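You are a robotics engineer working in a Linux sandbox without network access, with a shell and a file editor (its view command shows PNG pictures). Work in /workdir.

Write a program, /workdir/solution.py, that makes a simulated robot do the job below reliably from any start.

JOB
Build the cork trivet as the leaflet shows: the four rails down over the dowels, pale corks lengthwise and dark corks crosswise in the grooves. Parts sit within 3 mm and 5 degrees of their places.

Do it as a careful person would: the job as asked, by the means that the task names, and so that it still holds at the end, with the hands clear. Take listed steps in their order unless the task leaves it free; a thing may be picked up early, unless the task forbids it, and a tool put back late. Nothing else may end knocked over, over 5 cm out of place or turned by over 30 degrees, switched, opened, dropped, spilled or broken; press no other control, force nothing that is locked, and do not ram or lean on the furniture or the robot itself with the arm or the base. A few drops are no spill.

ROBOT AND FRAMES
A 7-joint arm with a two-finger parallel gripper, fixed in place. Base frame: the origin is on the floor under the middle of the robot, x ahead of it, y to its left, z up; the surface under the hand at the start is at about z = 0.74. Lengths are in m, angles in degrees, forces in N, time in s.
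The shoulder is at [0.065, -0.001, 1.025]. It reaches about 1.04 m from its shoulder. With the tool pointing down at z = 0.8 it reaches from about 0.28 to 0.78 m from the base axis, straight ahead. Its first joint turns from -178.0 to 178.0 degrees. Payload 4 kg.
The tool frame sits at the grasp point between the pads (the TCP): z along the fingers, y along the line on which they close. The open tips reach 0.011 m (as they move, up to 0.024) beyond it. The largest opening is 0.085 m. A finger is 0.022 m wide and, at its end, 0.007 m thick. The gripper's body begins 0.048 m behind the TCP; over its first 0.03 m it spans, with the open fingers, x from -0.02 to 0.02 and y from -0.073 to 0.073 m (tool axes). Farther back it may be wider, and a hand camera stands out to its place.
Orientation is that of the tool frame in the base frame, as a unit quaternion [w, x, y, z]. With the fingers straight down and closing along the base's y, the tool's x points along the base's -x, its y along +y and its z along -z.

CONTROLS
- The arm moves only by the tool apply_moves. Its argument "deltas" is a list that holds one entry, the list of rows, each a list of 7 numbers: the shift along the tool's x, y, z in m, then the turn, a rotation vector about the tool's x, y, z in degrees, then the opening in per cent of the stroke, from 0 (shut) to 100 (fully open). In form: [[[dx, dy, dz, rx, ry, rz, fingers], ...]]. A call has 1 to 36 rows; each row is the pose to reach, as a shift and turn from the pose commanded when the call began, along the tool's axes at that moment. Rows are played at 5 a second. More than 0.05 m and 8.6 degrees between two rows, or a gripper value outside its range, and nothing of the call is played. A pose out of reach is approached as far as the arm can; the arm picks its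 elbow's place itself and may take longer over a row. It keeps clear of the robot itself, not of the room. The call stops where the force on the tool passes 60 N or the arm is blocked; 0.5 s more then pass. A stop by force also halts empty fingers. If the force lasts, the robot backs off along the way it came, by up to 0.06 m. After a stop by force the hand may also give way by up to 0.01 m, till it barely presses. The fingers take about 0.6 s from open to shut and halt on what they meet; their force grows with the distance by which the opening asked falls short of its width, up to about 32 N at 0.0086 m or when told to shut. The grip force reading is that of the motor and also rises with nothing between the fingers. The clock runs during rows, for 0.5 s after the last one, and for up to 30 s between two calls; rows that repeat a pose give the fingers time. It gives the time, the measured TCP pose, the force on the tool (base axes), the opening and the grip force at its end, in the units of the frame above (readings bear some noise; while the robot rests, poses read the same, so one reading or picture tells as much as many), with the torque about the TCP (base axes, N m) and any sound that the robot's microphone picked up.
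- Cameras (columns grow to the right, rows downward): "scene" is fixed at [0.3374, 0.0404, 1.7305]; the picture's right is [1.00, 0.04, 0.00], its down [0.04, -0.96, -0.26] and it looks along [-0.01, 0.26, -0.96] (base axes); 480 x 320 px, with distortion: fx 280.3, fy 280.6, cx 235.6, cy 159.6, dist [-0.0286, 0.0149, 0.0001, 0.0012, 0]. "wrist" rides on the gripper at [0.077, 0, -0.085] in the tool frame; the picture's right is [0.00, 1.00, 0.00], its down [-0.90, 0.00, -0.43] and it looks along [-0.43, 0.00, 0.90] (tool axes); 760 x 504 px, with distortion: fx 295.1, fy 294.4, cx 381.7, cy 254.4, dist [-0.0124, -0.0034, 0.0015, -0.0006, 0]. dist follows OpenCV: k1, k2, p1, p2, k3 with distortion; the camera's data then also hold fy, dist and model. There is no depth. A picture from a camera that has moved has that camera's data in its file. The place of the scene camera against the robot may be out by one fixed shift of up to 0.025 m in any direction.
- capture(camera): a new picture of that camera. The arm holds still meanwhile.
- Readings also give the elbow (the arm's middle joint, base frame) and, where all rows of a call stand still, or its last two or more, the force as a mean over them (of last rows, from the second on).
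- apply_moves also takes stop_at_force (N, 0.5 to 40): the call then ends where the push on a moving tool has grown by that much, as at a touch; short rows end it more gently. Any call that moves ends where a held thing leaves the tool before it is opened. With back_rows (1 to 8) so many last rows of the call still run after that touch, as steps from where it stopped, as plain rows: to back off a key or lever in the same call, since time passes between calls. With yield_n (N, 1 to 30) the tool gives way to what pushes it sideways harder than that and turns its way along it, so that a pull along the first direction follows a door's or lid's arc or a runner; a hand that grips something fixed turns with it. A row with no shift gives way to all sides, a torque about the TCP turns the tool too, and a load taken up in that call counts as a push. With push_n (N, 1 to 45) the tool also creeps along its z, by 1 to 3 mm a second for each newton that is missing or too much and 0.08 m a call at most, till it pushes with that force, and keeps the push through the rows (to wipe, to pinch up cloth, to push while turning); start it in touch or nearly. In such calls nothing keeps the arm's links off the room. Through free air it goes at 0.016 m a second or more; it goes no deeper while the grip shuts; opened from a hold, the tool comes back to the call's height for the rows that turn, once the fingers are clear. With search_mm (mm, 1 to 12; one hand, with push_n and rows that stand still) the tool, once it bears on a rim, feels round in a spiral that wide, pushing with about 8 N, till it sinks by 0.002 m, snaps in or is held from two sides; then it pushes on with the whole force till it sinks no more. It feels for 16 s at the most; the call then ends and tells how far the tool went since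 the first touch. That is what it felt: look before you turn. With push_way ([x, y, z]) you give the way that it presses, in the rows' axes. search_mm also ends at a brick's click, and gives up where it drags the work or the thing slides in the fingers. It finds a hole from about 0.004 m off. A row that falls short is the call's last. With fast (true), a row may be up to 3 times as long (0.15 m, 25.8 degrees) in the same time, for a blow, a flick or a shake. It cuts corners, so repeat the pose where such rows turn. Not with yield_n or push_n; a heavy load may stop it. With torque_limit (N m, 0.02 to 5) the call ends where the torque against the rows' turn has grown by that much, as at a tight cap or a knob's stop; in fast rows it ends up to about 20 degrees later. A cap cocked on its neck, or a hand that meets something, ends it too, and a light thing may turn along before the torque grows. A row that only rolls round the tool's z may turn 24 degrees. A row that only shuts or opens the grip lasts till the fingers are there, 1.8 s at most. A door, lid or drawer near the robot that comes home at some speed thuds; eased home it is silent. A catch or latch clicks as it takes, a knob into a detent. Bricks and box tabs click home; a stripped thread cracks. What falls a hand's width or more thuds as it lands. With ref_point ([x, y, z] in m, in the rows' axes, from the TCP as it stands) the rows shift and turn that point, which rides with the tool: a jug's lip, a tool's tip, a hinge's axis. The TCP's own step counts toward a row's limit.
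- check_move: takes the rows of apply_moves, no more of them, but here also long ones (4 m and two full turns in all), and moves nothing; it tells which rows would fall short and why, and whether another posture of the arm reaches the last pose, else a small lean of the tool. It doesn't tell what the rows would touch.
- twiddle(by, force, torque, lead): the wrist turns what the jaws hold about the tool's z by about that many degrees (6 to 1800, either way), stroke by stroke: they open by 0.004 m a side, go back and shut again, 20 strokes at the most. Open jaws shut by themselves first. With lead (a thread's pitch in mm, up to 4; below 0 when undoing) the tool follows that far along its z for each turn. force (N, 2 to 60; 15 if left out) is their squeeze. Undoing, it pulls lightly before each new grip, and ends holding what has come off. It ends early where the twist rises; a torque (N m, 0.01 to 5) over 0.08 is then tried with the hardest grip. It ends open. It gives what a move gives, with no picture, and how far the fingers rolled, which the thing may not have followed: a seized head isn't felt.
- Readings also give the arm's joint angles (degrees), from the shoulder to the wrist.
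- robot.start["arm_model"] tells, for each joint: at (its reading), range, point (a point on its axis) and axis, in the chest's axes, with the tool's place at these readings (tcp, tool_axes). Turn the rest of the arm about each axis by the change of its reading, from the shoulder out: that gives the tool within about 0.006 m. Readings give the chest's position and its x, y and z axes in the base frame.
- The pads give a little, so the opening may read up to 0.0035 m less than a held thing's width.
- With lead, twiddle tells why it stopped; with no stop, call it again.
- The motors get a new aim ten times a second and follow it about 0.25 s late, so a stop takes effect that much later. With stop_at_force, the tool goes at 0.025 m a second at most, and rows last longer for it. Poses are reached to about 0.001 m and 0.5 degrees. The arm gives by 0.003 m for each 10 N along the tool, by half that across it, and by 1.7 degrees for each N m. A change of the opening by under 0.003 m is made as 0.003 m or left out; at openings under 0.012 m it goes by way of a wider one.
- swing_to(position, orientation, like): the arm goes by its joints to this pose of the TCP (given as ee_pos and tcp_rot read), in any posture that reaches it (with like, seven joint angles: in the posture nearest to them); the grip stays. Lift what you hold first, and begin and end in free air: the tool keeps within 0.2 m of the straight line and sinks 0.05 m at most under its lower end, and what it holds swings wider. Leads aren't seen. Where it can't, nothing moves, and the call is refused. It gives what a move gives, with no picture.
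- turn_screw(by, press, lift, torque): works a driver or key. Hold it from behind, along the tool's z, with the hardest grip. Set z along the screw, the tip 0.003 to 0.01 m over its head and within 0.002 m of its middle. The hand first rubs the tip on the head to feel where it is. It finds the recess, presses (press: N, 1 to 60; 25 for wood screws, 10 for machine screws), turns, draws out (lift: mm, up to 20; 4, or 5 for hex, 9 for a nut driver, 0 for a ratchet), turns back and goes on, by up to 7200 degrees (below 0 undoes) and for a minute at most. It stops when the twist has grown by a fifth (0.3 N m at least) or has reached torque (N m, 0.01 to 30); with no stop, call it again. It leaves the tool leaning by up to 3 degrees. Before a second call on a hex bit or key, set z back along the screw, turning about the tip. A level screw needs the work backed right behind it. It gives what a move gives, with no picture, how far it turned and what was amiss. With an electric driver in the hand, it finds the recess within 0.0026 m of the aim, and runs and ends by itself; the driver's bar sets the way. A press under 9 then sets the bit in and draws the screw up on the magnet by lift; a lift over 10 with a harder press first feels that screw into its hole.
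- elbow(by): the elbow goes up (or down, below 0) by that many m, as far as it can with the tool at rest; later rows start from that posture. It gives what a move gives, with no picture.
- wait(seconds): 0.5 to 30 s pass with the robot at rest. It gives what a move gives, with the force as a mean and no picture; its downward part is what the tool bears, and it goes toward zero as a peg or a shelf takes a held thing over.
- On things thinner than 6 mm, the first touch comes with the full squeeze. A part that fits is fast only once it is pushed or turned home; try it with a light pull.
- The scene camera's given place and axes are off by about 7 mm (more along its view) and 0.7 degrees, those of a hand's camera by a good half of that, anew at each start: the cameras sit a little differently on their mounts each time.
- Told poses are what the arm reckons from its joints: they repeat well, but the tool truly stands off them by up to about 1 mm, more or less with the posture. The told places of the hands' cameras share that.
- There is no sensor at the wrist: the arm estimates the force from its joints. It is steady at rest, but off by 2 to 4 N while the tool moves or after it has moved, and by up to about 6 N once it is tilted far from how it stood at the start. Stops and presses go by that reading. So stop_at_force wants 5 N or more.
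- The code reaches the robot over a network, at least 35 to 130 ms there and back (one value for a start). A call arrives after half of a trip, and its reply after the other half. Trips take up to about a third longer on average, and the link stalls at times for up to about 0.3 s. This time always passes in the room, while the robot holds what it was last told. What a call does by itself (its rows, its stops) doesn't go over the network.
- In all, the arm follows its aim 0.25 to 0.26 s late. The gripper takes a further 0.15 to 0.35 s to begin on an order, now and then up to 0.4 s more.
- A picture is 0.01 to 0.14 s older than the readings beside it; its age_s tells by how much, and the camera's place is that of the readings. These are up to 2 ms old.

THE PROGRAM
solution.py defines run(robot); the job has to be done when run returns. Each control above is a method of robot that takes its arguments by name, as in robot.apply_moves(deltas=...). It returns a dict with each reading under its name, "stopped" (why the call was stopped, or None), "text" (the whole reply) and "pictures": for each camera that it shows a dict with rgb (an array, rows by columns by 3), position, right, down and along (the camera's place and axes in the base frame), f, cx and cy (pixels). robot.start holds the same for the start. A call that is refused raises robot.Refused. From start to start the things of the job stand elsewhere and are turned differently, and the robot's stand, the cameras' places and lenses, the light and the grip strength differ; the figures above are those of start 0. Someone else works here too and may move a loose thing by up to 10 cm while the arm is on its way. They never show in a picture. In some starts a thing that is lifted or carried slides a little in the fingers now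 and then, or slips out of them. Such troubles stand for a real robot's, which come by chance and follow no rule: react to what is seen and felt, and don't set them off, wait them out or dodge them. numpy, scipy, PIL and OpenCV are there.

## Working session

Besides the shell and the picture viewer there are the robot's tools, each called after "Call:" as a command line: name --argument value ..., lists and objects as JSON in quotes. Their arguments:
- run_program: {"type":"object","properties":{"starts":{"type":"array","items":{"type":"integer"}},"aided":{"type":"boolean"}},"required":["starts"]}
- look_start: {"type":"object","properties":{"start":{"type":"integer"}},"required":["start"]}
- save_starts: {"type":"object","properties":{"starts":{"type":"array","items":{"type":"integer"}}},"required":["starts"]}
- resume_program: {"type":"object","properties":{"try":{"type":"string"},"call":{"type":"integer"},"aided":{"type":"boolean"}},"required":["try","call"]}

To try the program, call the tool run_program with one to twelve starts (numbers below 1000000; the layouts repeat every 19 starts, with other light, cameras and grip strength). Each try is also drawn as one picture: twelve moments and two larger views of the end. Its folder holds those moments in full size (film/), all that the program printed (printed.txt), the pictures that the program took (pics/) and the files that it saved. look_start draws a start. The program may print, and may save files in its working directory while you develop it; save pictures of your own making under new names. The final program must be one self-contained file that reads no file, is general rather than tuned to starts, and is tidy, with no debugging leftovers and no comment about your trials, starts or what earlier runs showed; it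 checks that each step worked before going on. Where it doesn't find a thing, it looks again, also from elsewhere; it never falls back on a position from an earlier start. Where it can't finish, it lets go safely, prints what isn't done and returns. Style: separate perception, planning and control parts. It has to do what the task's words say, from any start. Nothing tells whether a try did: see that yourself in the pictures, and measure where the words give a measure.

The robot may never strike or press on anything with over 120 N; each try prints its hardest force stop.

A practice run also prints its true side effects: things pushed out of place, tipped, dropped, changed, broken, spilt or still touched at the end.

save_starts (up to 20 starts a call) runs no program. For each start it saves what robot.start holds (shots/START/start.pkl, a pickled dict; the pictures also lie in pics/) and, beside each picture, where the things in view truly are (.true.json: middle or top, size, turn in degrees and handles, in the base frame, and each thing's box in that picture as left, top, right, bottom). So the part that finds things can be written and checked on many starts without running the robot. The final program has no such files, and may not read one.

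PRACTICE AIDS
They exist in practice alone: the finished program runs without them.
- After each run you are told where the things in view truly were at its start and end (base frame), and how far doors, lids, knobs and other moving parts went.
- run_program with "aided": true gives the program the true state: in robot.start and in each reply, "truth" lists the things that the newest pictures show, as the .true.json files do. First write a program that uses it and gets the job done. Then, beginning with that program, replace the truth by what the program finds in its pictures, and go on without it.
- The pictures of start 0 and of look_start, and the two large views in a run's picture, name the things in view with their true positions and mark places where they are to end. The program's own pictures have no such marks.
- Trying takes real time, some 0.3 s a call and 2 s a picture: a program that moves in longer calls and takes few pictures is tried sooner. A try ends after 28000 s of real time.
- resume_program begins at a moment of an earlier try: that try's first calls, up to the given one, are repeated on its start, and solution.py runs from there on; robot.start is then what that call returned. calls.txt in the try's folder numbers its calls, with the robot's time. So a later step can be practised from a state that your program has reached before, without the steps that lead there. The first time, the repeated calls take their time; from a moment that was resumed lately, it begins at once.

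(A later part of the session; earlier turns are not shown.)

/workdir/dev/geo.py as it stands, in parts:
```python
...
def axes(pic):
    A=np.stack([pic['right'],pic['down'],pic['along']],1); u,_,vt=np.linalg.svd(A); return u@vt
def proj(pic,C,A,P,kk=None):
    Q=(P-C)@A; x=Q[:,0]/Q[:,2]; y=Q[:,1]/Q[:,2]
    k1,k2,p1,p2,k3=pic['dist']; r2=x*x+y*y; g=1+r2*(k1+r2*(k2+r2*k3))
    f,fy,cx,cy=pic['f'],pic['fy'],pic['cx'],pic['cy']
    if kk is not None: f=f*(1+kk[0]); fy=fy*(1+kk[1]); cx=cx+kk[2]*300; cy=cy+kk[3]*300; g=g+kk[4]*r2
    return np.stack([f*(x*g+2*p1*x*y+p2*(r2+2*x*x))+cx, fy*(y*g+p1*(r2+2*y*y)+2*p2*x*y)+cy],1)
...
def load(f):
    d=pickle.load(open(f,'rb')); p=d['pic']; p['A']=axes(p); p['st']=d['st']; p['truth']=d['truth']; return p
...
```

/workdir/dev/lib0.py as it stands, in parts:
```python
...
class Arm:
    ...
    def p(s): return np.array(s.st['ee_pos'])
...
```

```bash
cd /workdir; cat > dev/col.py <<'EOF'
import sys; sys.path.insert(0,'dev')
from geo import *
import json
np.set_printoptions(linewidth=220,suppress=True,precision=2)
for s in range(19):
    d=pickle.load(open(f'shots/{s}/start.pkl','rb')); p=d['pictures']['wrist']; A=axes(p)
    T=json.load(open(f'shots/{s}/pics/000_wrist.true.json'))['things']
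    g=cv2.GaussianBlur(p['rgb'].astype(np.float32),(0,0),1.5)+4
    out={}
    for t in T:
        if 'box' not in t: continue
        u=proj(p,p['position']+A@[0,0,.005],A,np.array([t['centre']])+[0,0,0.004])[0]
        if not(5<u[0]<755 and 5<u[1]<300): continue
        out.setdefault(t['name'].split()[0] if 'rail' not in t['name'] else 'rail',[]).append(g[int(u[1]),int(u[0])])
    gr=(g[...,1]>g[...,0]*1.15)&(g[...,1]>g[...,2]*1.05); out['table']=g[gr]
    out['finger']=g[480:500,150:200].reshape(-1,3)
    line=f'{s:2d} '
    for k in('table','finger','trivet','rail','pale','dark'):
        if k in out:
            c=np.median(out[k],0); line+=f'| {k} {c[1]:3.0f} {np.log(c[0]/c[1]):5.2f} {np.log(c[1]/c[2]):5.2f} '
        else: line+='|'+' '*(len(k)+18)
    print(line)
EOF
python3 dev/col.py; python3 -c "
import cv2,numpy as np,pickle
ims=[]
for s,(x,y) in ((1,(330,20)),(2,(140,10)),(6,(180,40)),(7,(260,40))):
    a=pickle.load(open(f'shots/{s}/start.pkl','rb'))['pictures']['scene']['rgb'][y:y+110,x:x+110,::-1]
    ims.append(cv2.resize(a,None,fx=4,fy=4,interpolation=cv2.INTER_CUBIC))
os=[pickle.load(open(f'runs/004_start0/o{o}.pkl','rb'))['pic']['rgb'][:,:,::-1] for o in (60,20)]
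cv2.imwrite('v/a.png',np.vstack([np.hstack(ims)[:,:1760],np.pad(np.hstack(os),((0,0),(0,240),(0,0)))]))
"
```

```text
 0 | table 114 -0.26  0.22 | finger  52 -0.03  0.03 |                        | rail  70  0.27  0.34 | pale 182  0.16  0.33 |                      
 1 | table  96 -0.28  0.19 | finger  41 -0.03 -0.00 |                        | rail  70  0.25  0.27 |                      | dark  74  0.32  0.29 
 2 | table 119 -0.31  0.19 | finger 183 -0.09 -0.02 | trivet 109  0.20  0.34 | rail  84  0.24  0.26 | pale 181  0.13  0.28 | dark  94  0.21  0.19 
 3 | table 108 -0.25  0.17 | finger  46 -0.02  0.00 | trivet  60  0.27  0.43 | rail  67  0.28  0.29 | pale 184  0.18  0.30 |                      
 4 | table  98 -0.28  0.19 | finger 132  0.05  0.11 | trivet  98  0.23  0.36 | rail  83  0.20  0.20 |                      | dark  83  0.31  0.27 
 5 | table 111 -0.28  0.23 | finger  53 -0.00  0.03 | trivet  80  0.24  0.44 | rail  79  0.25  0.31 | pale 176  0.16  0.29 |                      
 6 | table 113 -0.37  0.15 | finger  80 -0.02  0.07 | trivet 112  0.16  0.32 | rail  75  0.19  0.22 | pale 190  0.10  0.25 | dark  95  0.18  0.15 
 7 | table  97 -0.28  0.20 | finger 100  0.25  0.40 | trivet  80  0.25  0.39 | rail  76  0.17  0.28 |                      | dark  80  0.31  0.32 
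 8 | table 109 -0.23  0.20 | finger  72  0.07  0.08 | trivet 111  0.26  0.36 | rail  83  0.31  0.30 |                      | dark  89  0.35  0.31 
 9 | table  80 -0.28  0.20 | finger  39 -0.00  0.05 | trivet  64  0.25  0.42 | rail  46  0.24  0.29 | pale 127  0.15  0.28 | dark  54  0.33  0.32 
10 | table 107 -0.25  0.19 | finger 101  0.28  0.42 | trivet  73  0.26  0.39 | rail  72  0.25  0.25 | pale 117  0.08  0.02 | dark 162  0.03  0.04 
11 | table 114 -0.27  0.24 | finger  44 -0.00  0.04 |                        |                      | pale 171  0.18  0.35 |                      
12 | table 109 -0.26  0.24 | finger  46 -0.00  0.03 | trivet  72  0.27  0.44 | rail  69  0.25  0.32 | pale 202  0.16  0.31 |                      
13 | table 103 -0.28  0.21 | finger  44 -0.02  0.02 | trivet  84  0.23  0.36 | rail  71  0.15  0.26 | pale 173  0.14  0.27 | dark  84  0.27  0.24 
14 | table 105 -0.31  0.18 | finger  46 -0.06 -0.01 | trivet  95  0.20  0.35 | rail  65  0.27  0.30 | pale 171  0.14  0.27 |                      
15 | table  96 -0.29  0.22 | finger  40 -0.03  0.01 |                        | rail  63  0.30  0.34 | pale 152  0.16  0.31 |                      
16 | table 116 -0.34  0.16 | finger  49 -0.09 -0.04 |                        | rail  87  0.05  0.18 | pale 170  0.11  0.26 |                      
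17 | table 118 -0.24  0.21 | finger  49  0.00  0.02 |                        | rail  74  0.30  0.32 | pale 183  0.19  0.22 |                      
18 | table  92 -0.25  0.22 | finger  39 -0.01  0.04 |                        | rail  56  0.24  0.31 | pale 145  0.18  0.33 |                      
```

View /workdir/v/a.png

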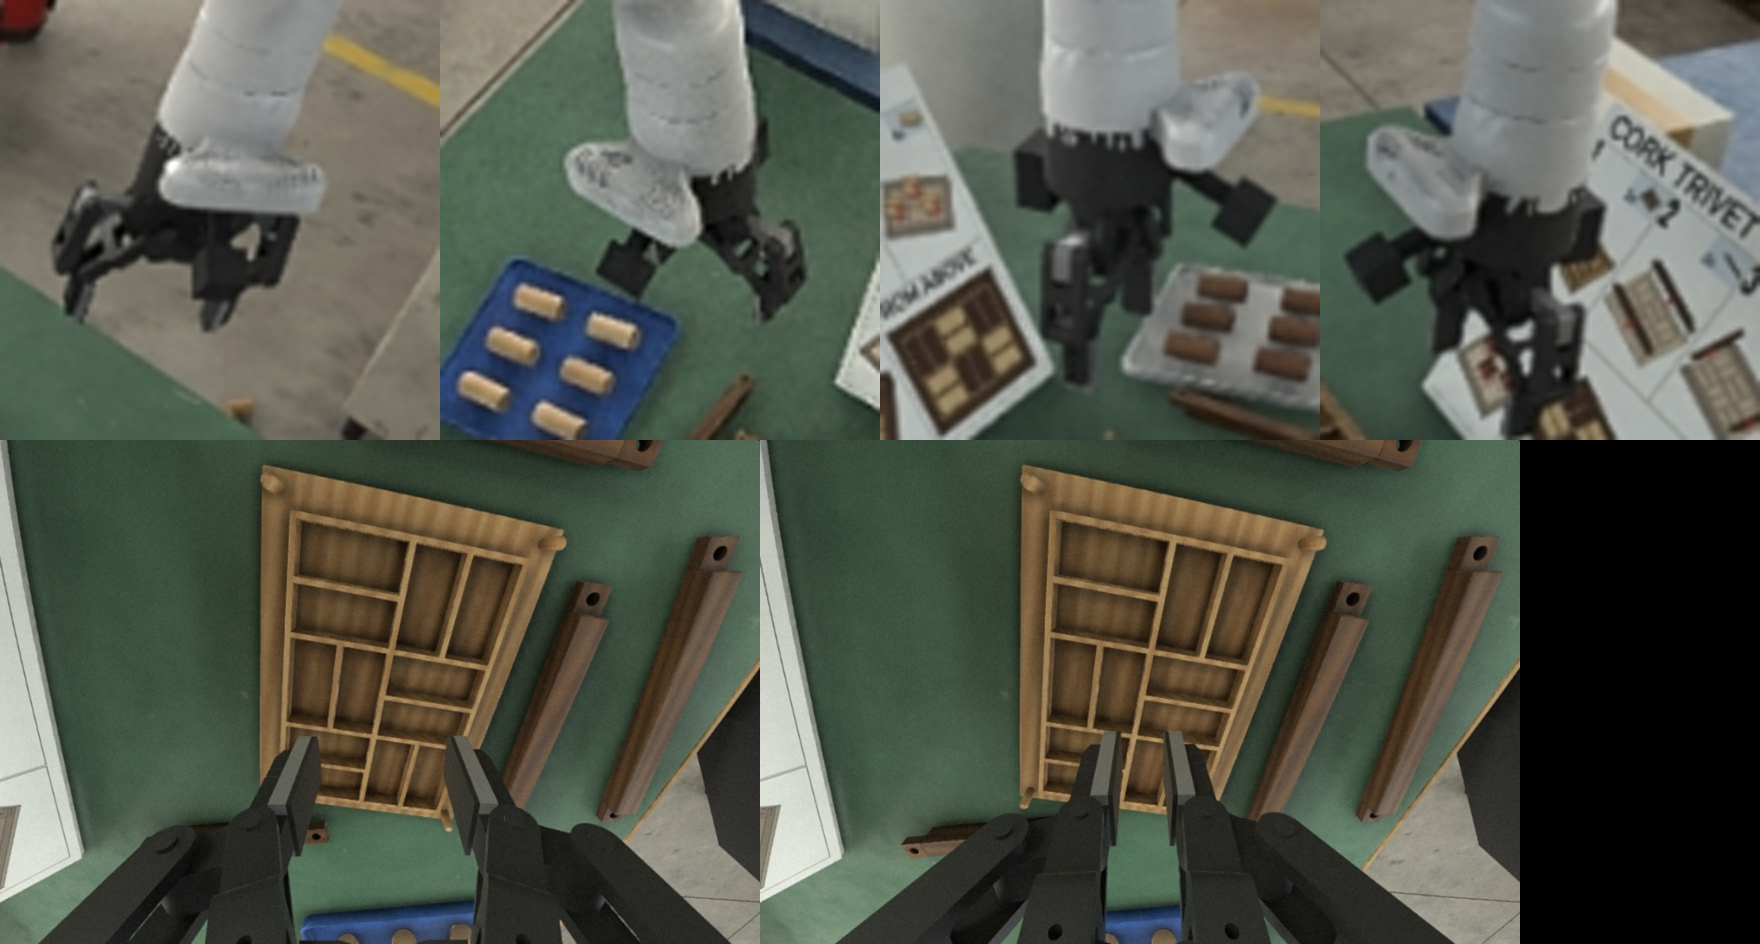

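```bash
cd /workdir; mkdir -p src; cat > src/00_head.py <<'EOF'
"""Builds the cork trivet in the leaflet's order: long rails, short rails, pale corks, dark corks.

Parts: geometry (frames and the shapes of the kit), perception (model fits in the hand camera's
pictures), planning (reach, clearance, grasps), control (arm moves) and the job itself.
Lengths are in metres, angles in degrees.
"""
import itertools
import math
from dataclasses import dataclass

import cv2
import numpy as np
from scipy.spatial.transform import Rotation

EOF
cat > src/10_geometry.py <<'EOF'

# ======================================================================================
# Geometry
# ======================================================================================

UP = np.array([0.0, 0.0, 1.0])
TABLE_Z = 0.74

PITCH = 0.0554                   # of the squares that hold two grooves each
RIB = 0.003
PLATE_HALF = (0.1014, 0.0737)
PLATE_TOP, RIB_TOP, DOWEL_TOP = 0.006, 0.018, 0.024
RAIL_SIDE = 0.016
HOLE_RADIUS = 0.0035
CORK_RADIUS, CORK_LENGTH = 0.012, 0.049


def unit(v):
    return v / np.maximum(np.linalg.norm(v, axis=-1, keepdims=True), 1e-12)


def wrap(angle, period=360.0):
    return (angle + period / 2) % period - period / 2


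def bearing(v):
    return math.degrees(math.atan2(v[1], v[0]))


def direction(angle):
    return np.array([math.cos(math.radians(angle)), math.sin(math.radians(angle)), 0.0])


def turn(rotvec):
    return Rotation.from_rotvec(np.radians(rotvec)).as_matrix()


class Pose:
    """A rigid frame: p is its origin, the columns of R are its axes."""

    def __init__(self, p=(0, 0, 0), R=None):
        self.p = np.array(p, float)
        self.R = np.eye(3) if R is None else np.array(R, float)

    @staticmethod
    def flat(p, yaw):
        return Pose(p, turn((0, 0, yaw)))

    def __matmul__(self, other):
        return Pose(self.R @ other.p + self.p, self.R @ other.R)

    def inverse(self):
        return Pose(-self.R.T @ self.p, self.R.T)

    def out(self, points):
        return np.asarray(points) @ self.R.T + self.p

    def into(self, points):
        return (np.asarray(points) - self.p) @ self.R

    def shifted(self, by):
        return Pose(self.p + by, self.R)

    def nudged(self, step):
        """Moved along (m) and about (degrees) its own axes."""
        return self @ Pose(step[:3], turn(step[3:]))

    def step_to(self, other):
        local = self.inverse() @ other
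        return np.r_[local.p, Rotation.from_matrix(local.R).as_rotvec(degrees=True)]

    @property
    def yaw(self):
        return bearing(self.R[:, 0])


@dataclass
class Edges:
    """Points on edges, the way that each edge runs, and the way off the surface it bounds."""
    points: np.ndarray
    along: np.ndarray
    off: np.ndarray

    def __getitem__(self, keep):
        return Edges(self.points[keep], self.along[keep], self.off[keep])

    def __len__(self):
        return len(self.points)

    @staticmethod
    def line(a, b, off, spacing=0.004, inset=0.002):
        a, b = np.array(a, float), np.array(b, float)
        length = np.linalg.norm(b - a)
        along = (b - a) / length
        at = np.linspace(inset, length - inset, max(2, int(length / spacing)))
        return Edges(a + at[:, None] * along, np.tile(along, (len(at), 1)),
                     np.tile(np.array(off, float), (len(at), 1)))

    @staticmethod
    def join(parts):
        return Edges(*(np.concatenate([getattr(e, name) for e in parts])
                       for name in ("points", "along", "off")))


class Box:
    def __init__(self, low, high):
        self.low, self.high = np.minimum(low, high), np.maximum(low, high)
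        self.corners = np.array(list(itertools.product(*zip(self.low, self.high))))

    def distance(self, points):
        beyond = np.maximum(self.low - points, points - self.high)
        return np.linalg.norm(np.maximum(beyond, 0), axis=-1) + np.minimum(beyond.max(-1), 0)

    def entry(self, eye, rays):
        """How far along each ray it is met; infinite for a miss."""
        rays = np.where(np.abs(rays) < 1e-9, 1e-9, rays)
        a, b = (self.low - eye) / rays, (self.high - eye) / rays
        near, far = np.minimum(a, b).max(-1), np.maximum(a, b).min(-1)
        return np.where((near < far) & (far > 0), near, np.inf)

    def outline(self, eye):
        parts, ends = [], (self.low, self.high)
        for k, side_i, side_j in itertools.product(range(3), (0, 1), (0, 1)):
            i, j = (k + 1) % 3, (k + 2) % 3
            a, b, off = self.low.copy(), self.high.copy(), np.zeros(3)
            a[i] = b[i] = ends[side_i][i]
            a[j] = b[j] = ends[side_j][j]
            off[i], off[j] = 2 * side_i - 1, 2 * side_j - 1
            facing = (eye - a) * off > 0
            if facing[i] != facing[j]:
                short = b[k] - a[k] < 0.02
                parts.append(Edges.line(a, b, unit(off), 0.002 if short else 0.004))
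        return Edges.join(parts)


class Cylinder:
    """Centred on the origin, with its axis along x."""

    def __init__(self, radius, length):
        self.radius, self.half = radius, length / 2
        angles = np.linspace(0, 2 * np.pi, 36, endpoint=False)
        self.spokes = np.c_[0 * angles, np.cos(angles), np.sin(angles)]
        self.corners = np.concatenate(
            [self.spokes * radius + (end, 0, 0) for end in (-self.half, self.half)])

    def distance(self, points):
        beyond = np.stack([np.abs(points[..., 0]) - self.half,
                           np.linalg.norm(points[..., 1:], axis=-1) - self.radius], -1)
        return np.linalg.norm(np.maximum(beyond, 0), axis=-1) + np.minimum(beyond.max(-1), 0)

    def entry(self, eye, rays):
        rays = np.where(np.abs(rays) < 1e-9, 1e-9, rays)
        a, b = (rays[..., 1:] ** 2).sum(-1), rays[..., 1:] @ eye[1:]
        square = b * b - a * (eye[1:] @ eye[1:] - self.radius ** 2)
        root = np.sqrt(np.maximum(square, 0))
        cap_a, cap_b = (-self.half - eye[0]) / rays[..., 0], (self.half - eye[0]) / rays[..., 0]
        near = np.maximum((-b - root) / a, np.minimum(cap_a, cap_b))
        far = np.minimum((-b + root) / a, np.maximum(cap_a, cap_b))
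        return np.where((square > 0) & (near < far) & (far > 0), near, np.inf)

    def outline(self, eye):
        parts, axis = [], np.array([1.0, 0, 0])
        graze = math.acos(min(1.0, self.radius / max(np.linalg.norm(eye[1:]), 1e-9)))
        for angle in math.atan2(eye[2], eye[1]) + np.array([-graze, graze]):
            spoke = np.array([0, math.cos(angle), math.sin(angle)])
            parts.append(Edges.line(spoke * self.radius - axis * self.half,
                                    spoke * self.radius + axis * self.half, spoke, 0.002, 0.003))
        for end in (-1, 1):
            rim = self.spokes * self.radius + end * self.half * axis
            lit = ((eye - rim) * self.spokes).sum(1)
            keep = ((lit > 0) != (end * eye[0] > self.half)) & (np.abs(lit) > 0.3 * np.abs(lit).max())
            parts.append(Edges(rim, np.cross(axis, self.spokes), unit(self.spokes + end * axis))[keep])
        return Edges.join(parts)


class Shape:
    """A kind of thing, made of boxes and cylinders in its own frame (x along it, z up)."""

    def __init__(self, name, material, solids):
        self.name, self.material, self.solids = name, material, solids
        corners = np.concatenate([solid.corners for solid in solids])
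        self.length = np.ptp(corners[:, 0])
        self.width = np.ptp(corners[:, 1])

    def distance(self, points):
        return np.min([solid.distance(points) for solid in self.solids], axis=0)

    def entry(self, eye, rays):
        return np.min([solid.entry(eye, rays) for solid in self.solids], axis=0)

    def outline(self, eye):
        edges = Edges.join([solid.outline(eye) for solid in self.solids])
        if len(self.solids) == 1:
            return edges
        aside = unit(np.cross(edges.points - eye, edges.along))
        aside *= np.sign((aside * edges.off).sum(1))[:, None]
        return edges[np.isinf(self.entry(eye, edges.points + 0.0004 * aside - eye))]


def rail_shape(name, half_length, tab_side):
    """A square bar with half-lapped ends; tab_side is -1 for low tabs and 1 for high ones."""
    h = RAIL_SIDE / 2
    body = half_length - RAIL_SIDE
    shape = Shape(name, "rail", [Box((-half_length, -h, 0), (half_length, h, tab_side * h)),
                                 Box((-body, -h, 0), (body, h, -tab_side * h))])
    shape.tab_side, shape.hole_x = tab_side, half_length - h
    return shape


LONG_RAIL = rail_shape("long rail", PLATE_HALF[0], -1)
SHORT_RAIL = rail_shape("short rail", PLATE_HALF[1], 1)
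PALE_CORK = Shape("pale cork", "pale", [Cylinder(CORK_RADIUS, CORK_LENGTH)])
DARK_CORK = Shape("dark cork", "dark", [Cylinder(CORK_RADIUS, CORK_LENGTH)])
RAILS, CORKS = (LONG_RAIL, SHORT_RAIL), (PALE_CORK, DARK_CORK)

WALL_HALF = (1.5 * PITCH + RIB / 2, PITCH + RIB / 2)
BOARD = Shape("board", "board", [
    Box((-PLATE_HALF[0], -PLATE_HALF[1], 0), (*PLATE_HALF, PLATE_TOP)),
    Box((-WALL_HALF[0], -WALL_HALF[1], PLATE_TOP), (*WALL_HALF, RIB_TOP))])


@dataclass(eq=False)
class Thing:
    shape: Shape
    pose: Pose

    def distance(self, points):
        return self.shape.distance(self.pose.into(points))

    def entry(self, eye, rays):
        return self.shape.entry(self.pose.into(eye), rays @ self.pose.R)


def trivet_seats():
    """The place of each part in the board's frame, in the leaflet's order."""
    rail_z = PLATE_TOP + RAIL_SIDE / 2
    seats = [Thing(LONG_RAIL, Pose((0, side * SHORT_RAIL.hole_x, rail_z))) for side in (-1, 1)]
    seats += [Thing(SHORT_RAIL, Pose.flat((side * LONG_RAIL.hole_x, 0, rail_z), 90)) for side in (-1, 1)]
    for shape, parity, yaw in ((PALE_CORK, 0, 0), (DARK_CORK, 1, 90)):
        for i, j, side in itertools.product(range(3), range(2), (-1, 1)):
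            if (i + j) % 2 == parity:
                square = Pose.flat(((i - 1) * PITCH, (j - 0.5) * PITCH, PLATE_TOP + CORK_RADIUS), yaw)
                seats.append(Thing(shape, square @ Pose((0, side * PITCH / 4, 0))))
    return seats


SEATS = trivet_seats()
GROOVES = [seat for seat in SEATS if seat.shape in CORKS]
GROOVE_HALF = ((PITCH - RIB) / 2, (PITCH / 2 - RIB) / 2)


def rib_edges():
    """The rims of the twelve grooves, where the light rib tops end."""
    parts, (a, b) = [], GROOVE_HALF
    for groove, side in itertools.product(GROOVES, (-1, 1)):
        rim = Pose((*groove.pose.p[:2], RIB_TOP), groove.pose.R)
        parts.append(Edges.line(*rim.out([(-a, side * b, 0), (a, side * b, 0)]), -side * rim.R[:, 1], 0.007, 0.005))
        parts.append(Edges.line(*rim.out([(side * a, -b, 0), (side * a, b, 0)]), -side * rim.R[:, 0], 0.007, 0.004))
    return Edges.join(parts)


RIB_EDGES = rib_edges()

CAMERA_AT = np.array([0.077, 0.0, -0.085])      # in the tool frame
CAMERA_SLANT = 25.5
MAX_OPENING = 0.085
PAD_HALF, PAD_THICK = 0.011, 0.007


def tip_reach(opening):
    """How far the finger tips stand beyond the TCP: they swing out as they close."""
    return 0.024 - 0.057 * (1 - math.sqrt(1 - ((opening / 2 - 0.006) / 0.057) ** 2))


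def finger_boxes(opening):
    """Pads and links of both fingers, in the tool frame."""
    tip, y = tip_reach(opening), opening / 2
    return [box for side in (-1, 1) for box in (
        Box((-PAD_HALF, side * y, tip - 0.038), (PAD_HALF, side * (y + PAD_THICK), tip)),
        Box((-0.008, side * y, tip - 0.05), (0.008, side * (y + 0.013), tip - 0.014)),
        Box((-0.014, side * (y + 0.004), tip - 0.06), (0.014, side * (y + 0.032), tip - 0.036)),
        Box((-0.02, side * min(y + 0.004, 0.012), -0.08), (0.02, side * (0.058 + 0.35 * y), tip - 0.05)))]


PALM = Box((-0.02, -0.045, -0.08), (0.02, 0.045, -0.048))
HAND_BOXES = [PALM,
              Box((-0.06, -0.045, -0.15), (0.045, 0.045, -0.08)),
              Box((0.055, -0.02, -0.125), (0.11, 0.02, -0.072)),
              Box((-0.047, -0.05, -0.31), (0.085, 0.05, -0.13))]
EOF
cat > src/20_perception.py <<'EOF'


# ======================================================================================
# Perception
# ======================================================================================

TABLE_TINT = (-0.28, 0.20)       # ln(R/G) and ln(G/B) of the green table under neutral light


def ramp(value, zero, one):
    return np.clip((value - zero) / (one - zero), 0, 1)


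def likeness(material, rgb):
    """How much balanced colours look like a material, from 0 to 1."""
    log = np.log(np.maximum(rgb, 0) + 4)
    red, yellow, light = log[..., 0] - log[..., 1], log[..., 1] - log[..., 2], rgb[..., 1]
    hue = red - yellow
    if material == "table":
        return ramp(red, -0.08, -0.16) * ramp(yellow, 0.0, 0.08)
    if material == "paper":
        return ramp(np.abs(red) + np.abs(yellow), 0.2, 0.12) * ramp(light, 110, 140)
    wood = ramp(red, 0.03, 0.12) * ramp(yellow, 0.02, 0.1)
    if material == "wood":
        return wood
    if material == "board":
        return wood * ramp(hue, -0.05, -0.11)
    if material == "pale":
        return wood * ramp(yellow, 0.1, 0.18) * ramp(hue, -0.02, -0.08)
    return wood * ramp(hue, -0.13, -0.06) * ramp(light, 160, 130)


class View:
    """A picture of the hand camera, with its colours balanced on the green table."""

    def __init__(self, picture, tool, opening, mount, gains=None):
        self.picture, self.tool, self.opening = picture, tool, opening
        u, _, vt = np.linalg.svd(np.stack([picture[k] for k in ("right", "down", "along")], 1))
        self.told = Pose(picture["position"], u @ vt)
        self.camera = self.told @ mount
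        raw = np.asarray(picture["rgb"], np.float32)
        self.gains = self.balance(raw) if gains is None else gains
        self.rgb = cv2.GaussianBlur(raw * self.gains, (0, 0), 0.7)
        self.soft = cv2.GaussianBlur(self.rgb, (0, 0), 1.1)
        self.height, self.width = raw.shape[:2]
        self.clear = self.hand_free()

    @staticmethod
    def balance(raw):
        soft = cv2.GaussianBlur(raw, (0, 0), 2)
        green = soft[(soft[..., 1] > 1.15 * soft[..., 0]) & (soft[..., 1] > 1.05 * soft[..., 2])]
        if len(green) < 5000:
            return np.ones(3, np.float32)
        wanted = 105 * np.exp([TABLE_TINT[0], 0, -TABLE_TINT[1]])
        return ((wanted - 4) / np.median(green, axis=0)).astype(np.float32)

    def hand_free(self):
        """1 where the hand does not hide the scene."""
        mask = np.ones((self.height, self.width), np.uint8)
        for box in finger_boxes(self.opening) + [PALM]:
            pixels = self.project(self.tool.out(box.corners))
            cv2.fillConvexPoly(mask, cv2.convexHull(np.clip(pixels, -5000, 5000).astype(np.int32)), 0)
        return cv2.erode(mask, np.ones((7, 7), np.uint8), borderValue=0).astype(np.float32)

    def project(self, points, camera=None):
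        local = (camera or self.camera).into(points)
        depth = np.maximum(local[..., 2], 1e-3)
        x, y = local[..., 0] / depth, local[..., 1] / depth
        k1, k2, p1, p2, k3 = self.picture["dist"]
        r2 = np.minimum(x * x + y * y, 4.0)
        radial = 1 + r2 * (k1 + r2 * (k2 + r2 * k3))
        far = x * x + y * y > 4.0
        xd = np.where(far, x, x * radial + 2 * p1 * x * y + p2 * (r2 + 2 * x * x))
        yd = np.where(far, y, y * radial + p1 * (r2 + 2 * y * y) + 2 * p2 * x * y)
        return np.stack([self.picture["f"] * xd + self.picture["cx"],
                         self.picture["fy"] * yd + self.picture["cy"]], -1)

    @staticmethod
    def sample(image, pixels):
        """Bilinear samples at an array (rows, columns, 2) of pixel positions."""
        return cv2.remap(image, np.clip(pixels, -1e4, 1e4).astype(np.float32), None, cv2.INTER_LINEAR,
                         borderMode=cv2.BORDER_CONSTANT)

    def sees(self, points, others=()):
        """Which points lie in the picture, hidden neither by the hand nor by other things."""
        seen = self.sample(self.clear, self.project(points)[None])[0] > 0.99
        for other in others:
            seen &= other.entry(self.camera.p, points - self.camera.p) > 0.995
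        return seen


@dataclass
class Matches:
    """Model points paired with picture edges: pixels on these edges and their normals."""
    view: View
    points: np.ndarray
    pixels: np.ndarray
    normals: np.ndarray
    sought: int

    def misses(self, pose, camera=None):
        return ((self.view.project(pose.out(self.points), camera) - self.pixels) * self.normals).sum(1)


def match_edges(view, pose, edges, material, reach, others=()):
    """Looks across each visible edge, `reach` metres either way, for the place where the material ends."""
    edges = edges[view.sees(pose.out(edges.points), others)] if len(edges) else edges
    if len(edges) == 0:
        return Matches(view, np.zeros((0, 3)), np.zeros((0, 2)), np.zeros((0, 2)), 0)
    pixels = view.project(pose.out(edges.points))
    along = unit(view.project(pose.out(edges.points + 1e-4 * edges.along)) - pixels)
    normals = along[:, ::-1] * (1, -1)
    outward = view.project(pose.out(edges.points + 1e-4 * edges.off)) - pixels
    normals *= np.where((normals * outward).sum(1) < 0, -1, 1)[:, None]
    span = max(2.0, reach * view.picture["f"] / np.linalg.norm(pose.out(edges.points.mean(0)) - view.camera.p))
    count = int(2 * span) + 8
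    offsets = np.arange(-count, count + 1) * 0.5
    grid = pixels[:, None] + offsets[None, :, None] * normals[:, None]
    profile = np.mean([view.sample(view.rgb, grid + k * along[:, None]) for k in (-2, -1, 0, 1, 2)], axis=0)

    def band(values, first, last):
        """Means over a stretch of the profile, given in half pixels from each candidate place."""
        return np.mean([values[:, 8 + k:values.shape[1] - 8 + k] for k in range(first, last + 1)], axis=0)

    change = band(profile, -2, -1) - band(profile, 1, 2)
    if material == "rib":
        strength = change[..., 0] + change[..., 1]
        score = ramp(strength, 0, 60) ** 0.5 * likeness("board", band(profile, -4, -2))
    else:
        contrast = np.stack([change.mean(-1), 1.5 * (change[..., 0] - change[..., 1]), change[..., 1] - change[..., 2]], -1)
        strength = np.linalg.norm(contrast, axis=-1)
        inside, outside = band(profile, -7, -3), band(profile, 3, 7)
        score = likeness(material, inside) * (1.0 - 0.75 * likeness(material, outside)) * ramp(strength, 1, 16) ** 0.7
    offsets = offsets[8:-8]
    peak = (strength >= np.roll(strength, 1, 1)) & (strength >= np.roll(strength, -1, 1))
    peak[:, [0, -1]] = False
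    score = score * peak * (view.sample(view.clear, grid)[:, 8:-8] > 0.99)
    best = np.clip((score * np.exp(-0.35 * (offsets / span) ** 2)).argmax(1), 1, len(offsets) - 2)
    rows = np.arange(len(best))
    before, at, after = (strength[rows, best + k] for k in (-1, 0, 1))
    shift = offsets[best] + 0.25 * np.clip((before - after) / np.minimum(before - 2 * at + after, -1e-6), -2, 2)
    found = score[rows, best] > 0.15
    return Matches(view, edges.points[found], (pixels + shift[:, None] * normals)[found], normals[found], len(edges))


def solve(misses, sigmas, scale, start=None, rounds=4):
    """Robust Gauss-Newton over parameters whose prior is zero with the given sigmas."""
    sigmas = np.asarray(sigmas, float)
    x = np.zeros(len(sigmas)) if start is None else start / sigmas
    probes = np.diag(np.minimum(1e-3, 1e-5 / sigmas))
    for _ in range(rounds):
        r = misses(x * sigmas)
        J = np.stack([(misses((x + probe) * sigmas) - r) / probe.sum() for probe in probes], 1)
        weighted = J.T / (scale ** 2 + r ** 2) * 0.25
        x = x - np.linalg.solve(weighted @ J + np.eye(len(x)), weighted @ r + x)
    return x * sigmas


@dataclass
class Fit:
    pose: Pose
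    support: float      # the share of the visible edges that the pictures confirm
    matches: list

    @property
    def sought(self):
        return sum(m.sought for m in self.matches)


def fit_edges(find_matches, guess, sigmas, reach, prior=None):
    """Moves a guessed pose, by ever narrower searches, till its edges lie on those in the pictures."""
    prior, pose = prior or guess, guess
    reaches = [max(reach * 0.6 ** k, 0.001) for k in range(12) if k < 2 or reach * 0.6 ** (k - 2) > 0.001]
    for reach in reaches:
        matches = find_matches(pose, reach)
        if sum(len(m.points) for m in matches) < 12:
            return Fit(pose, 0.0, matches)
        pose = prior.nudged(solve(lambda step: np.concatenate([m.misses(prior.nudged(step)) for m in matches]),
                                  sigmas, max(0.5, reach * 300), prior.step_to(pose)))
    close = sum((np.abs(m.misses(pose)) < 1.0).sum() for m in matches)
    return Fit(pose, close / sum(m.sought for m in matches), matches)


def part_edges(shape, eye):
    """A part's outline as seen from a point in its frame; for a rail, the rims of its holes too."""
    parts = [shape.outline(eye)]
    if shape in RAILS:
        angles = np.linspace(0, 2 * np.pi, 12, endpoint=False)
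        spokes = np.c_[np.cos(angles), np.sin(angles), 0 * angles]
        faces = sorted((0, shape.tab_side * RAIL_SIDE / 2))
        if not faces[0] - 0.02 < eye[2] < faces[1] + 0.02:
            for end in (-1, 1):
                rim = spokes * HOLE_RADIUS + (end * shape.hole_x, 0, faces[int(eye[2] > 0)])
                parts.append(Edges(rim, np.cross(UP, spokes), -spokes)[shape.entry(eye, rim - eye) > 0.999])
    return Edges.join(parts)


def fit_part(views, shape, guess, sigmas, reach, others=(), prior=None):
    def find_matches(pose, reach):
        return [match_edges(view, pose, part_edges(shape, pose.into(view.camera.p)), shape.material, reach, others)
                for view in views]
    return fit_edges(find_matches, guess, sigmas, reach, prior)


def fit_board(view, guess, sigmas, reach, seated=(), others=()):
    """Fits the groove rims and the plate's outline, with the seated parts' outlines where they cover these."""
    def find_matches(pose, reach):
        eye = pose.into(view.camera.p)
        parts = [Thing(seat.shape, pose @ seat.pose) for seat in seated]
        matches = [match_edges(view, pose, RIB_EDGES, "rib", reach, parts + list(others))]
        rails = [seat for seat in seated if seat.shape in RAILS]
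        bodies = [Thing(BOARD, Pose())] + rails
        for body in bodies:
            edges = body.shape.outline(body.pose.into(eye))
            edges = Edges(body.pose.out(edges.points), edges.along @ body.pose.R.T, edges.off @ body.pose.R.T)
            aside = unit(np.cross(edges.points - eye, edges.along))
            aside *= np.sign((aside * edges.off).sum(1))[:, None]
            rays = edges.points + 0.0005 * aside - eye
            edges = edges[np.isinf(np.min([b.entry(eye, rays) for b in bodies], axis=0))]
            matches.append(match_edges(view, pose, edges, "wood", reach,
                                       [p for p in parts if p.shape in CORKS] + list(others)))
        return matches
    return fit_edges(find_matches, guess, sigmas, reach)


def calibrate(fits, board, mount):
    """The camera's true place on its mount and the board's pose, from fits in views from all round."""
    matches = [m for fit in fits for m in fit.matches]
    level = Pose.flat((*board.p[:2], TABLE_Z), board.yaw)

    def misses(x):
        mounted, pose = Pose().nudged(x[:6]), level.nudged(x[6:])
        return np.concatenate([m.misses(pose, m.view.told @ mounted) for m in matches])

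    sigmas = [0.01] * 3 + [1.0] * 3 + [0.05, 0.05, 0.0005, 1e-3, 1e-3, 10.0]
    x = np.r_[Pose().step_to(mount), np.zeros(6)]
    for scale in (5.0, 2.0, 0.7):
        x = solve(misses, sigmas, scale, x, 5)
    return Pose().nudged(x[:6]), level.nudged(x[6:]), float(np.median(np.abs(misses(x))))
EOF
cat > src/30_planning.py <<'EOF'


# ======================================================================================
# Planning
# ======================================================================================

SHOULDER = np.array([0.06, 0.0, 1.025])
UPPER_ARM, FOREARM, WRIST_TO_TCP = 0.4208, 0.3143, 0.3095
WRIST_RANGE = (0.255, 0.722)     # of its distance from the shoulder
FINGERS_DOWN = np.diag([-1.0, 1.0, -1.0])


def azimuth(point):
    return bearing(np.asarray(point) - SHOULDER)


def hand_pose(point, heading, pitch=0.0, roll=0.0):
    """Fingers down, the camera looking along `heading`; pitch swings the tips that way, roll to its left."""
    return Pose(point, turn((0, 0, heading)) @ turn((0, -pitch, 0)) @ turn((roll, 0, 0)) @ FINGERS_DOWN)


def lean_of(pose):
    """The rotation vector that takes fingers from straight down to where they point."""
    axis = np.cross(-UP, pose.R[:, 2])
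    return unit(axis) * math.degrees(math.atan2(np.linalg.norm(axis), -pose.R[2, 2]))


def wrist_of(pose):
    return pose.p - WRIST_TO_TCP * pose.R[:, 2]


def twist_of(pose):
    """About the angle of the last joint: 0 with the camera on the side away from the shoulder."""
    upright = turn(-lean_of(pose)) @ pose.R
    return wrap(bearing(upright[:, 0]) - azimuth(wrist_of(pose)))


def in_reach(pose):
    return WRIST_RANGE[0] < np.linalg.norm(wrist_of(pose) - SHOULDER) < WRIST_RANGE[1]


def plain_posture(pose):
    """Joint angles with the elbow straight up, near enough to choose the arm's posture by."""
    reach = wrist_of(pose) - SHOULDER
    span = np.clip(np.linalg.norm(reach), *WRIST_RANGE)
    bend = math.degrees(math.acos((span ** 2 - UPPER_ARM ** 2 - FOREARM ** 2) / (2 * UPPER_ARM * FOREARM)))
    lift = math.degrees(math.acos((span ** 2 + UPPER_ARM ** 2 - FOREARM ** 2) / (2 * UPPER_ARM * span)))
    shoulder = math.degrees(math.atan2(np.hypot(*reach[:2]), reach[2])) - lift
    return [bearing(reach), shoulder, 0.0, bend, 0.0, 180 - shoulder - bend, twist_of(pose)]


def camera_view(target, distance, heading, pitch=0.0, roll=0.0):
    """The hand pose that shows `target` in the part of the picture that the fingers leave free."""
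    R = hand_pose((0, 0, 0), heading, pitch, roll).R
    sight = R @ turn((0, -(CAMERA_SLANT - 14), 0)) @ UP
    return Pose(np.asarray(target) - distance * sight - R @ CAMERA_AT, R)


def straight_path(start, end):
    return lambda t: start.nudged(t * start.step_to(end))


def arc_path(start, end):
    """Carries the wrist round the shoulder, and turns the hand the way that its last joint allows."""
    def coordinates(pose):
        wrist = wrist_of(pose) - SHOULDER
        return np.r_[np.hypot(*wrist[:2]), bearing(wrist), pose.p[2], twist_of(pose), lean_of(pose)]

    a, b = coordinates(start), coordinates(end)

    def at(t):
        radius, angle, z, twist, *lean = a + t * (b - a)
        R = turn(lean) @ hand_pose((0, 0, 0), angle + twist + 180).R
        point = SHOULDER + radius * direction(angle) + WRIST_TO_TCP * R[:, 2]
        return Pose((point[0], point[1], z), R)
    return at


def along_path(path, stride):
    """Poses at most `stride` and a row's turn apart, easing in at the end so that it is met exactly."""
    ts = np.linspace(0, 1, 41)
    poses = [path(t) for t in ts]
    steps = np.array([a.step_to(b) for a, b in zip(poses, poses[1:])])
    cost = np.maximum(np.linalg.norm(steps[:, :3], axis=1) / stride, np.linalg.norm(steps[:, 3:], axis=1) / 7.8)
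    spent = np.r_[0, np.cumsum(cost + 1e-9)]
    ease = min(0.006 / stride, 0.3)
    total = spent[-1]
    if total < 2 * ease:
        return [path(1.0)]
    marks = np.r_[np.linspace(0, total - ease, math.ceil(total - ease) + 1)[1:], total]
    return [path(t) for t in np.interp(marks, spent, ts)]
EOF
cat > src/40_control.py <<'EOF'


# ======================================================================================
# Control
# ======================================================================================

class Arm:
    """Moves the hand through base-frame poses and keeps its newest readings."""

    def __init__(self, robot):
        self.robot, self.reading = robot, robot.start
        self.order = MAX_OPENING
        self.mount, self.gains = Pose(), None

    @property
    def pose(self):
        w, x, y, z = self.reading["tcp_rot"]
        return Pose(self.reading["ee_pos"], Rotation.from_quat([x, y, z, w]).as_matrix())

    @property
    def opening(self):
        return self.reading["grip_width"]

    def look(self):
        picture = self.robot.capture(camera="wrist")["pictures"]["wrist"]
        return View(picture, self.pose, self.opening, self.mount, self.gains)

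    def play(self, poses, **options):
        """Goes through the poses; False if the arm was stopped or fell short."""
        percent = float(np.clip(100 * self.order / MAX_OPENING, 0, 100))
        while poses:
            base, rows = self.pose, []
            for pose in poses[:36]:
                step = base.step_to(pose)
                if rows and np.linalg.norm(step[3:]) > 165:
                    break
                rows.append([*map(float, step), percent])
            poses = poses[len(rows):]
            self.reading = self.robot.apply_moves(deltas=[rows], **options)
            if self.reading["stopped"] or "out of reach" in self.reading["text"]:
                return False
        return True

    def move(self, goal, stride=0.03, **options):
        return self.play(along_path(straight_path(self.pose, goal), stride), **options)

    def travel(self, goal, height, stride=0.04):
        """Up to `height`, round to over the goal, and down to it."""
        start = self.pose
        rise = start.shifted(UP * max(0.0, height - start.p[2]))
        over = goal.shifted(UP * max(0.0, height - goal.p[2]))
        poses = []
        for path, needed in ((straight_path(start, rise), rise.p[2] > start.p[2]), (arc_path(rise, over), True),
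                             (straight_path(over, goal), over.p[2] > goal.p[2])):
            if needed:
                poses += along_path(path, stride)
        return self.play(poses)

    def grip(self, opening):
        self.order = opening
        self.play([self.pose])
        return self.opening

    def swing(self, goal):
        """Goes by the joints, into the plain elbow-up posture."""
        x, y, z, w = Rotation.from_matrix(goal.R).as_quat()
        self.reading = self.robot.swing_to(position=goal.p.tolist(), orientation=[float(v) for v in (w, x, y, z)],
                                           like=[float(v) for v in plain_posture(goal)])
        return not self.reading["stopped"]
EOF
cat > dev/hooks.py <<'EOF'


# ---- development hooks
import pickle as _pk
class Recorder:
    def __init__(s, robot):
        s._r=robot; s.start=robot.start; s.Refused=robot.Refused; s.log=[]; s.n=0; s.truth=robot.start.get('truth')
        s.log.append(('start',{}, {k:v for k,v in robot.start.items() if k!='pictures'}))
    def __getattr__(s,name):
        def call(**kw):
            s.n+=1
            try: r=getattr(s._r,name)(**kw)
            except s.Refused as e:
                s.log.append((name,kw,str(e))); print('  REFUSED',s.n,name,e); raise
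            if r.get('truth'): s.truth=r['truth']
            s.log.append((name,kw,{k:v for k,v in r.items() if k!='pictures'}))
            extra=[l for l in r['text'].split('\n') if not l.startswith(('t:','ee_pos','tcp_rot','ft_','grip_','joint','elbow','chest','taken'))]
            if name!='check_move' and (extra or r['stopped']): print('  [%d %s]'%(s.n,name),r['stopped'],extra,r.get('ee_pos'),r.get('ft_force'))
            return r
        return call
    def save(s): _pk.dump(s.log,open('log.pkl','wb'))
def show(arm,tag):
    r=arm.reading; print(f'[{arm.robot.n}]',tag,r['t'],r['ee_pos'],r['joint angles'],'F',r['ft_force'],'g',r['grip_width'],r['grip_force'])
def mm(step): return np.round(np.r_[np.array(step[:3])*1e3,step[3:]],2).tolist()
EOF
cat > dev/exp1.py <<'EOF'
def run(robot):
    robot=Recorder(robot)
    try: exp(robot)
    finally: robot.save()
def exp(robot):
    arm=Arm(robot); T=robot.truth
    def true(name): return [Pose.flat(t['centre'],t['yaw']+(90 if 'cork' in name else 0)) for t in T if t['name']==name]
    b=true('trivet board')[0]; board=Pose.flat((*b.p[:2],TABLE_Z),b.yaw); az=azimuth(board.p)
    arm.swing(camera_view(board.p,0.42,az+180+90,-20)); show(arm,'swing')
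    v=arm.look(); arm.gains=v.gains; print(v.gains)
    fits=[]
    for tw,pitch,d in ((100,-25,.2),(55,5,.19),(0,0,.22),(-55,5,.19),(-100,-25,.2)):
        arm.travel(camera_view(board.p+UP*.012,d,az+180+tw,pitch),0.8); show(arm,'cal')
        f=fit_board(arm.look(),board,[.01,.01,.01,1,1,2],0.008); fits.append(f); print(f.support,f.sought,mm(board.step_to(f.pose)))
    arm.mount,board,err=calibrate(fits,board,arm.mount); print('mount',mm(Pose().step_to(arm.mount)),board.p,board.yaw,err)
    def best(point,yaw,**kw): return min((hand_pose(point,yaw+k,**kw) for k in (0,180)),key=lambda p:abs(twist_of(p)))
    seated=[]
    rails=true('long frame rail')+true('short frame rail')
    for t in robot.truth:
        if t['name']=='short frame rail' and all(np.linalg.norm(r.p-t['centre'])>.01 for r in rails): rails.append(Pose.flat(t['centre'],t['yaw']))
    for seat,guess in zip(SEATS[:4],rails):
        sh=seat.shape; D=0.008
        z=lambda top: top-D+tip_reach(0.016)
        h=best((*guess.p[:2],z(0.756)),guess.yaw)
        arm.order=0.034
        arm.travel(h.shifted(UP*0.05),0.83); show(arm,'hover')
        f=fit_part([arm.look()],sh,guess,[.01,.01,.002,1,1,3],0.005); print('rail',f.support,f.sought,mm(guess.step_to(f.pose)))
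        h=best((*f.pose.p[:2],z(0.756)),f.pose.yaw)
        arm.move(h,0.02); show(arm,'down'); arm.grip(0.0); show(arm,'grip')
        hold=arm.pose.inverse()@f.pose
        arm.move(arm.pose.shifted(UP*0.04),0.015); show(arm,'lift')
        v=arm.look(); f=fit_part([v],sh,v.tool@hold,[.005,.002,.002,.5,2,1],0.003); print('hold',f.support,f.sought,mm((v.tool@hold).step_to(f.pose)))
        hold=v.tool.inverse()@f.pose
        def target(up):
            c=[board@seat.pose@Pose.flat((0,0,up),k)@hold.inverse() for k in (0,180)]
            return min(c,key=lambda p:abs(twist_of(p)))
        arm.travel(target(0.028),0.812); show(arm,'over')
        for up in (0.023,0.012):
            v=arm.look(); f=fit_part([v],sh,v.tool@hold,[.005,.002,.002,.5,2,1],0.002); print('hold',f.support,f.sought,mm((v.tool@hold).step_to(f.pose)))
            hold=v.tool.inverse()@f.pose
            g=fit_board(v,board,[.005,.005,.0005,.1,.1,2],0.003,seated,[Thing(sh,f.pose)]); print('board',g.support,g.sought,mm(board.step_to(g.pose)))
            board=g.pose; print('rail vs seat',mm((board@seat.pose).step_to(f.pose)))
            if up>.02: arm.move(target(up))
        arm.move(target(0.006),0.004,stop_at_force=12); show(arm,'insert'); v=arm.look()
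        f=fit_part([v],sh,v.tool@hold,[.005,.002,.002,.5,2,1],0.002); print('rail vs seat',mm((board@seat.pose).step_to(f.pose)))
        arm.grip(0.024); show(arm,'open')
        arm.move(arm.pose.shifted(UP*0.03)); v=arm.look()
        f=fit_part([v],sh,board@seat.pose,[.002,.002,.005,.5,2,1],0.004); print('released',f.support,mm((board@seat.pose).step_to(f.pose)))
        arm.grip(0.0); p=arm.pose; p.p[2]=TABLE_Z+0.022+0.024-0.006
        arm.move(p,0.005,stop_at_force=15); show(arm,'press')
        arm.move(arm.pose.shifted(UP*0.04)); v=arm.look()
        f=fit_part([v],sh,board@seat.pose,[.002,.002,.005,.5,2,1],0.004); print('pressed',f.support,mm((board@seat.pose).step_to(f.pose)))
        seated.append(seat)
    corks=true('pale trivet cork')+true('dark trivet cork')
    for seat,guess in zip(SEATS[4:],corks):
        sh=seat.shape; tipz=tip_reach(0.049)
        h=best(guess.p+UP*(tipz+0.002),guess.yaw+90); arm.order=0.064
        arm.travel(h.shifted(UP*0.05),0.83); show(arm,'hover')
        f=fit_part([arm.look()],sh,guess,[.01,.01,.003,1e-3,2,5],0.005); print('cork',f.support,f.sought,mm(guess.step_to(f.pose)))
        h=best((*f.pose.p[:2],0.756+tipz+0.002),f.pose.yaw+90)
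        arm.move(h,0.02); arm.grip(0.0); show(arm,'grip'); hold=arm.pose.inverse()@f.pose
        arm.move(arm.pose.shifted(UP*0.04),0.015)
        def target(up):
            c=[board@seat.pose@Pose.flat((0,0,up),k)@hold.inverse() for k in (0,180)]
            return min(c,key=lambda p:abs(twist_of(p)))
        arm.travel(target(0.03),0.82); show(arm,'over')
        v=arm.look(); f=fit_part([v],sh,v.tool@hold,[.001,.003,.003,1e-3,1,1],0.003); print('hold',f.support,f.sought,mm((v.tool@hold).step_to(f.pose)))
        g=fit_board(v,board,[.005,.005,.0005,.1,.1,2],0.003,seated,[Thing(sh,f.pose)]); print('board',g.support,g.sought,mm(board.step_to(g.pose)))
        if g.support>.5: board=g.pose
        arm.move(target(0.008),0.005,stop_at_force=10); show(arm,'insert')
        arm.grip(0.054); arm.move(arm.pose.shifted(UP*0.05)); v=arm.look()
        f=fit_part([v],sh,board@seat.pose,[.002,.002,.005,1e-3,2,2],0.003); print('released',f.support,mm((board@seat.pose).step_to(f.pose)))
        seated.append(seat)
    arm.travel(camera_view(board.p,0.2,az+180+90,-20),0.85); arm.look()
EOF
cat src/*.py dev/hooks.py dev/exp1.py > solution.py; python3 -c "import solution"
```

```text
(no output)
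```

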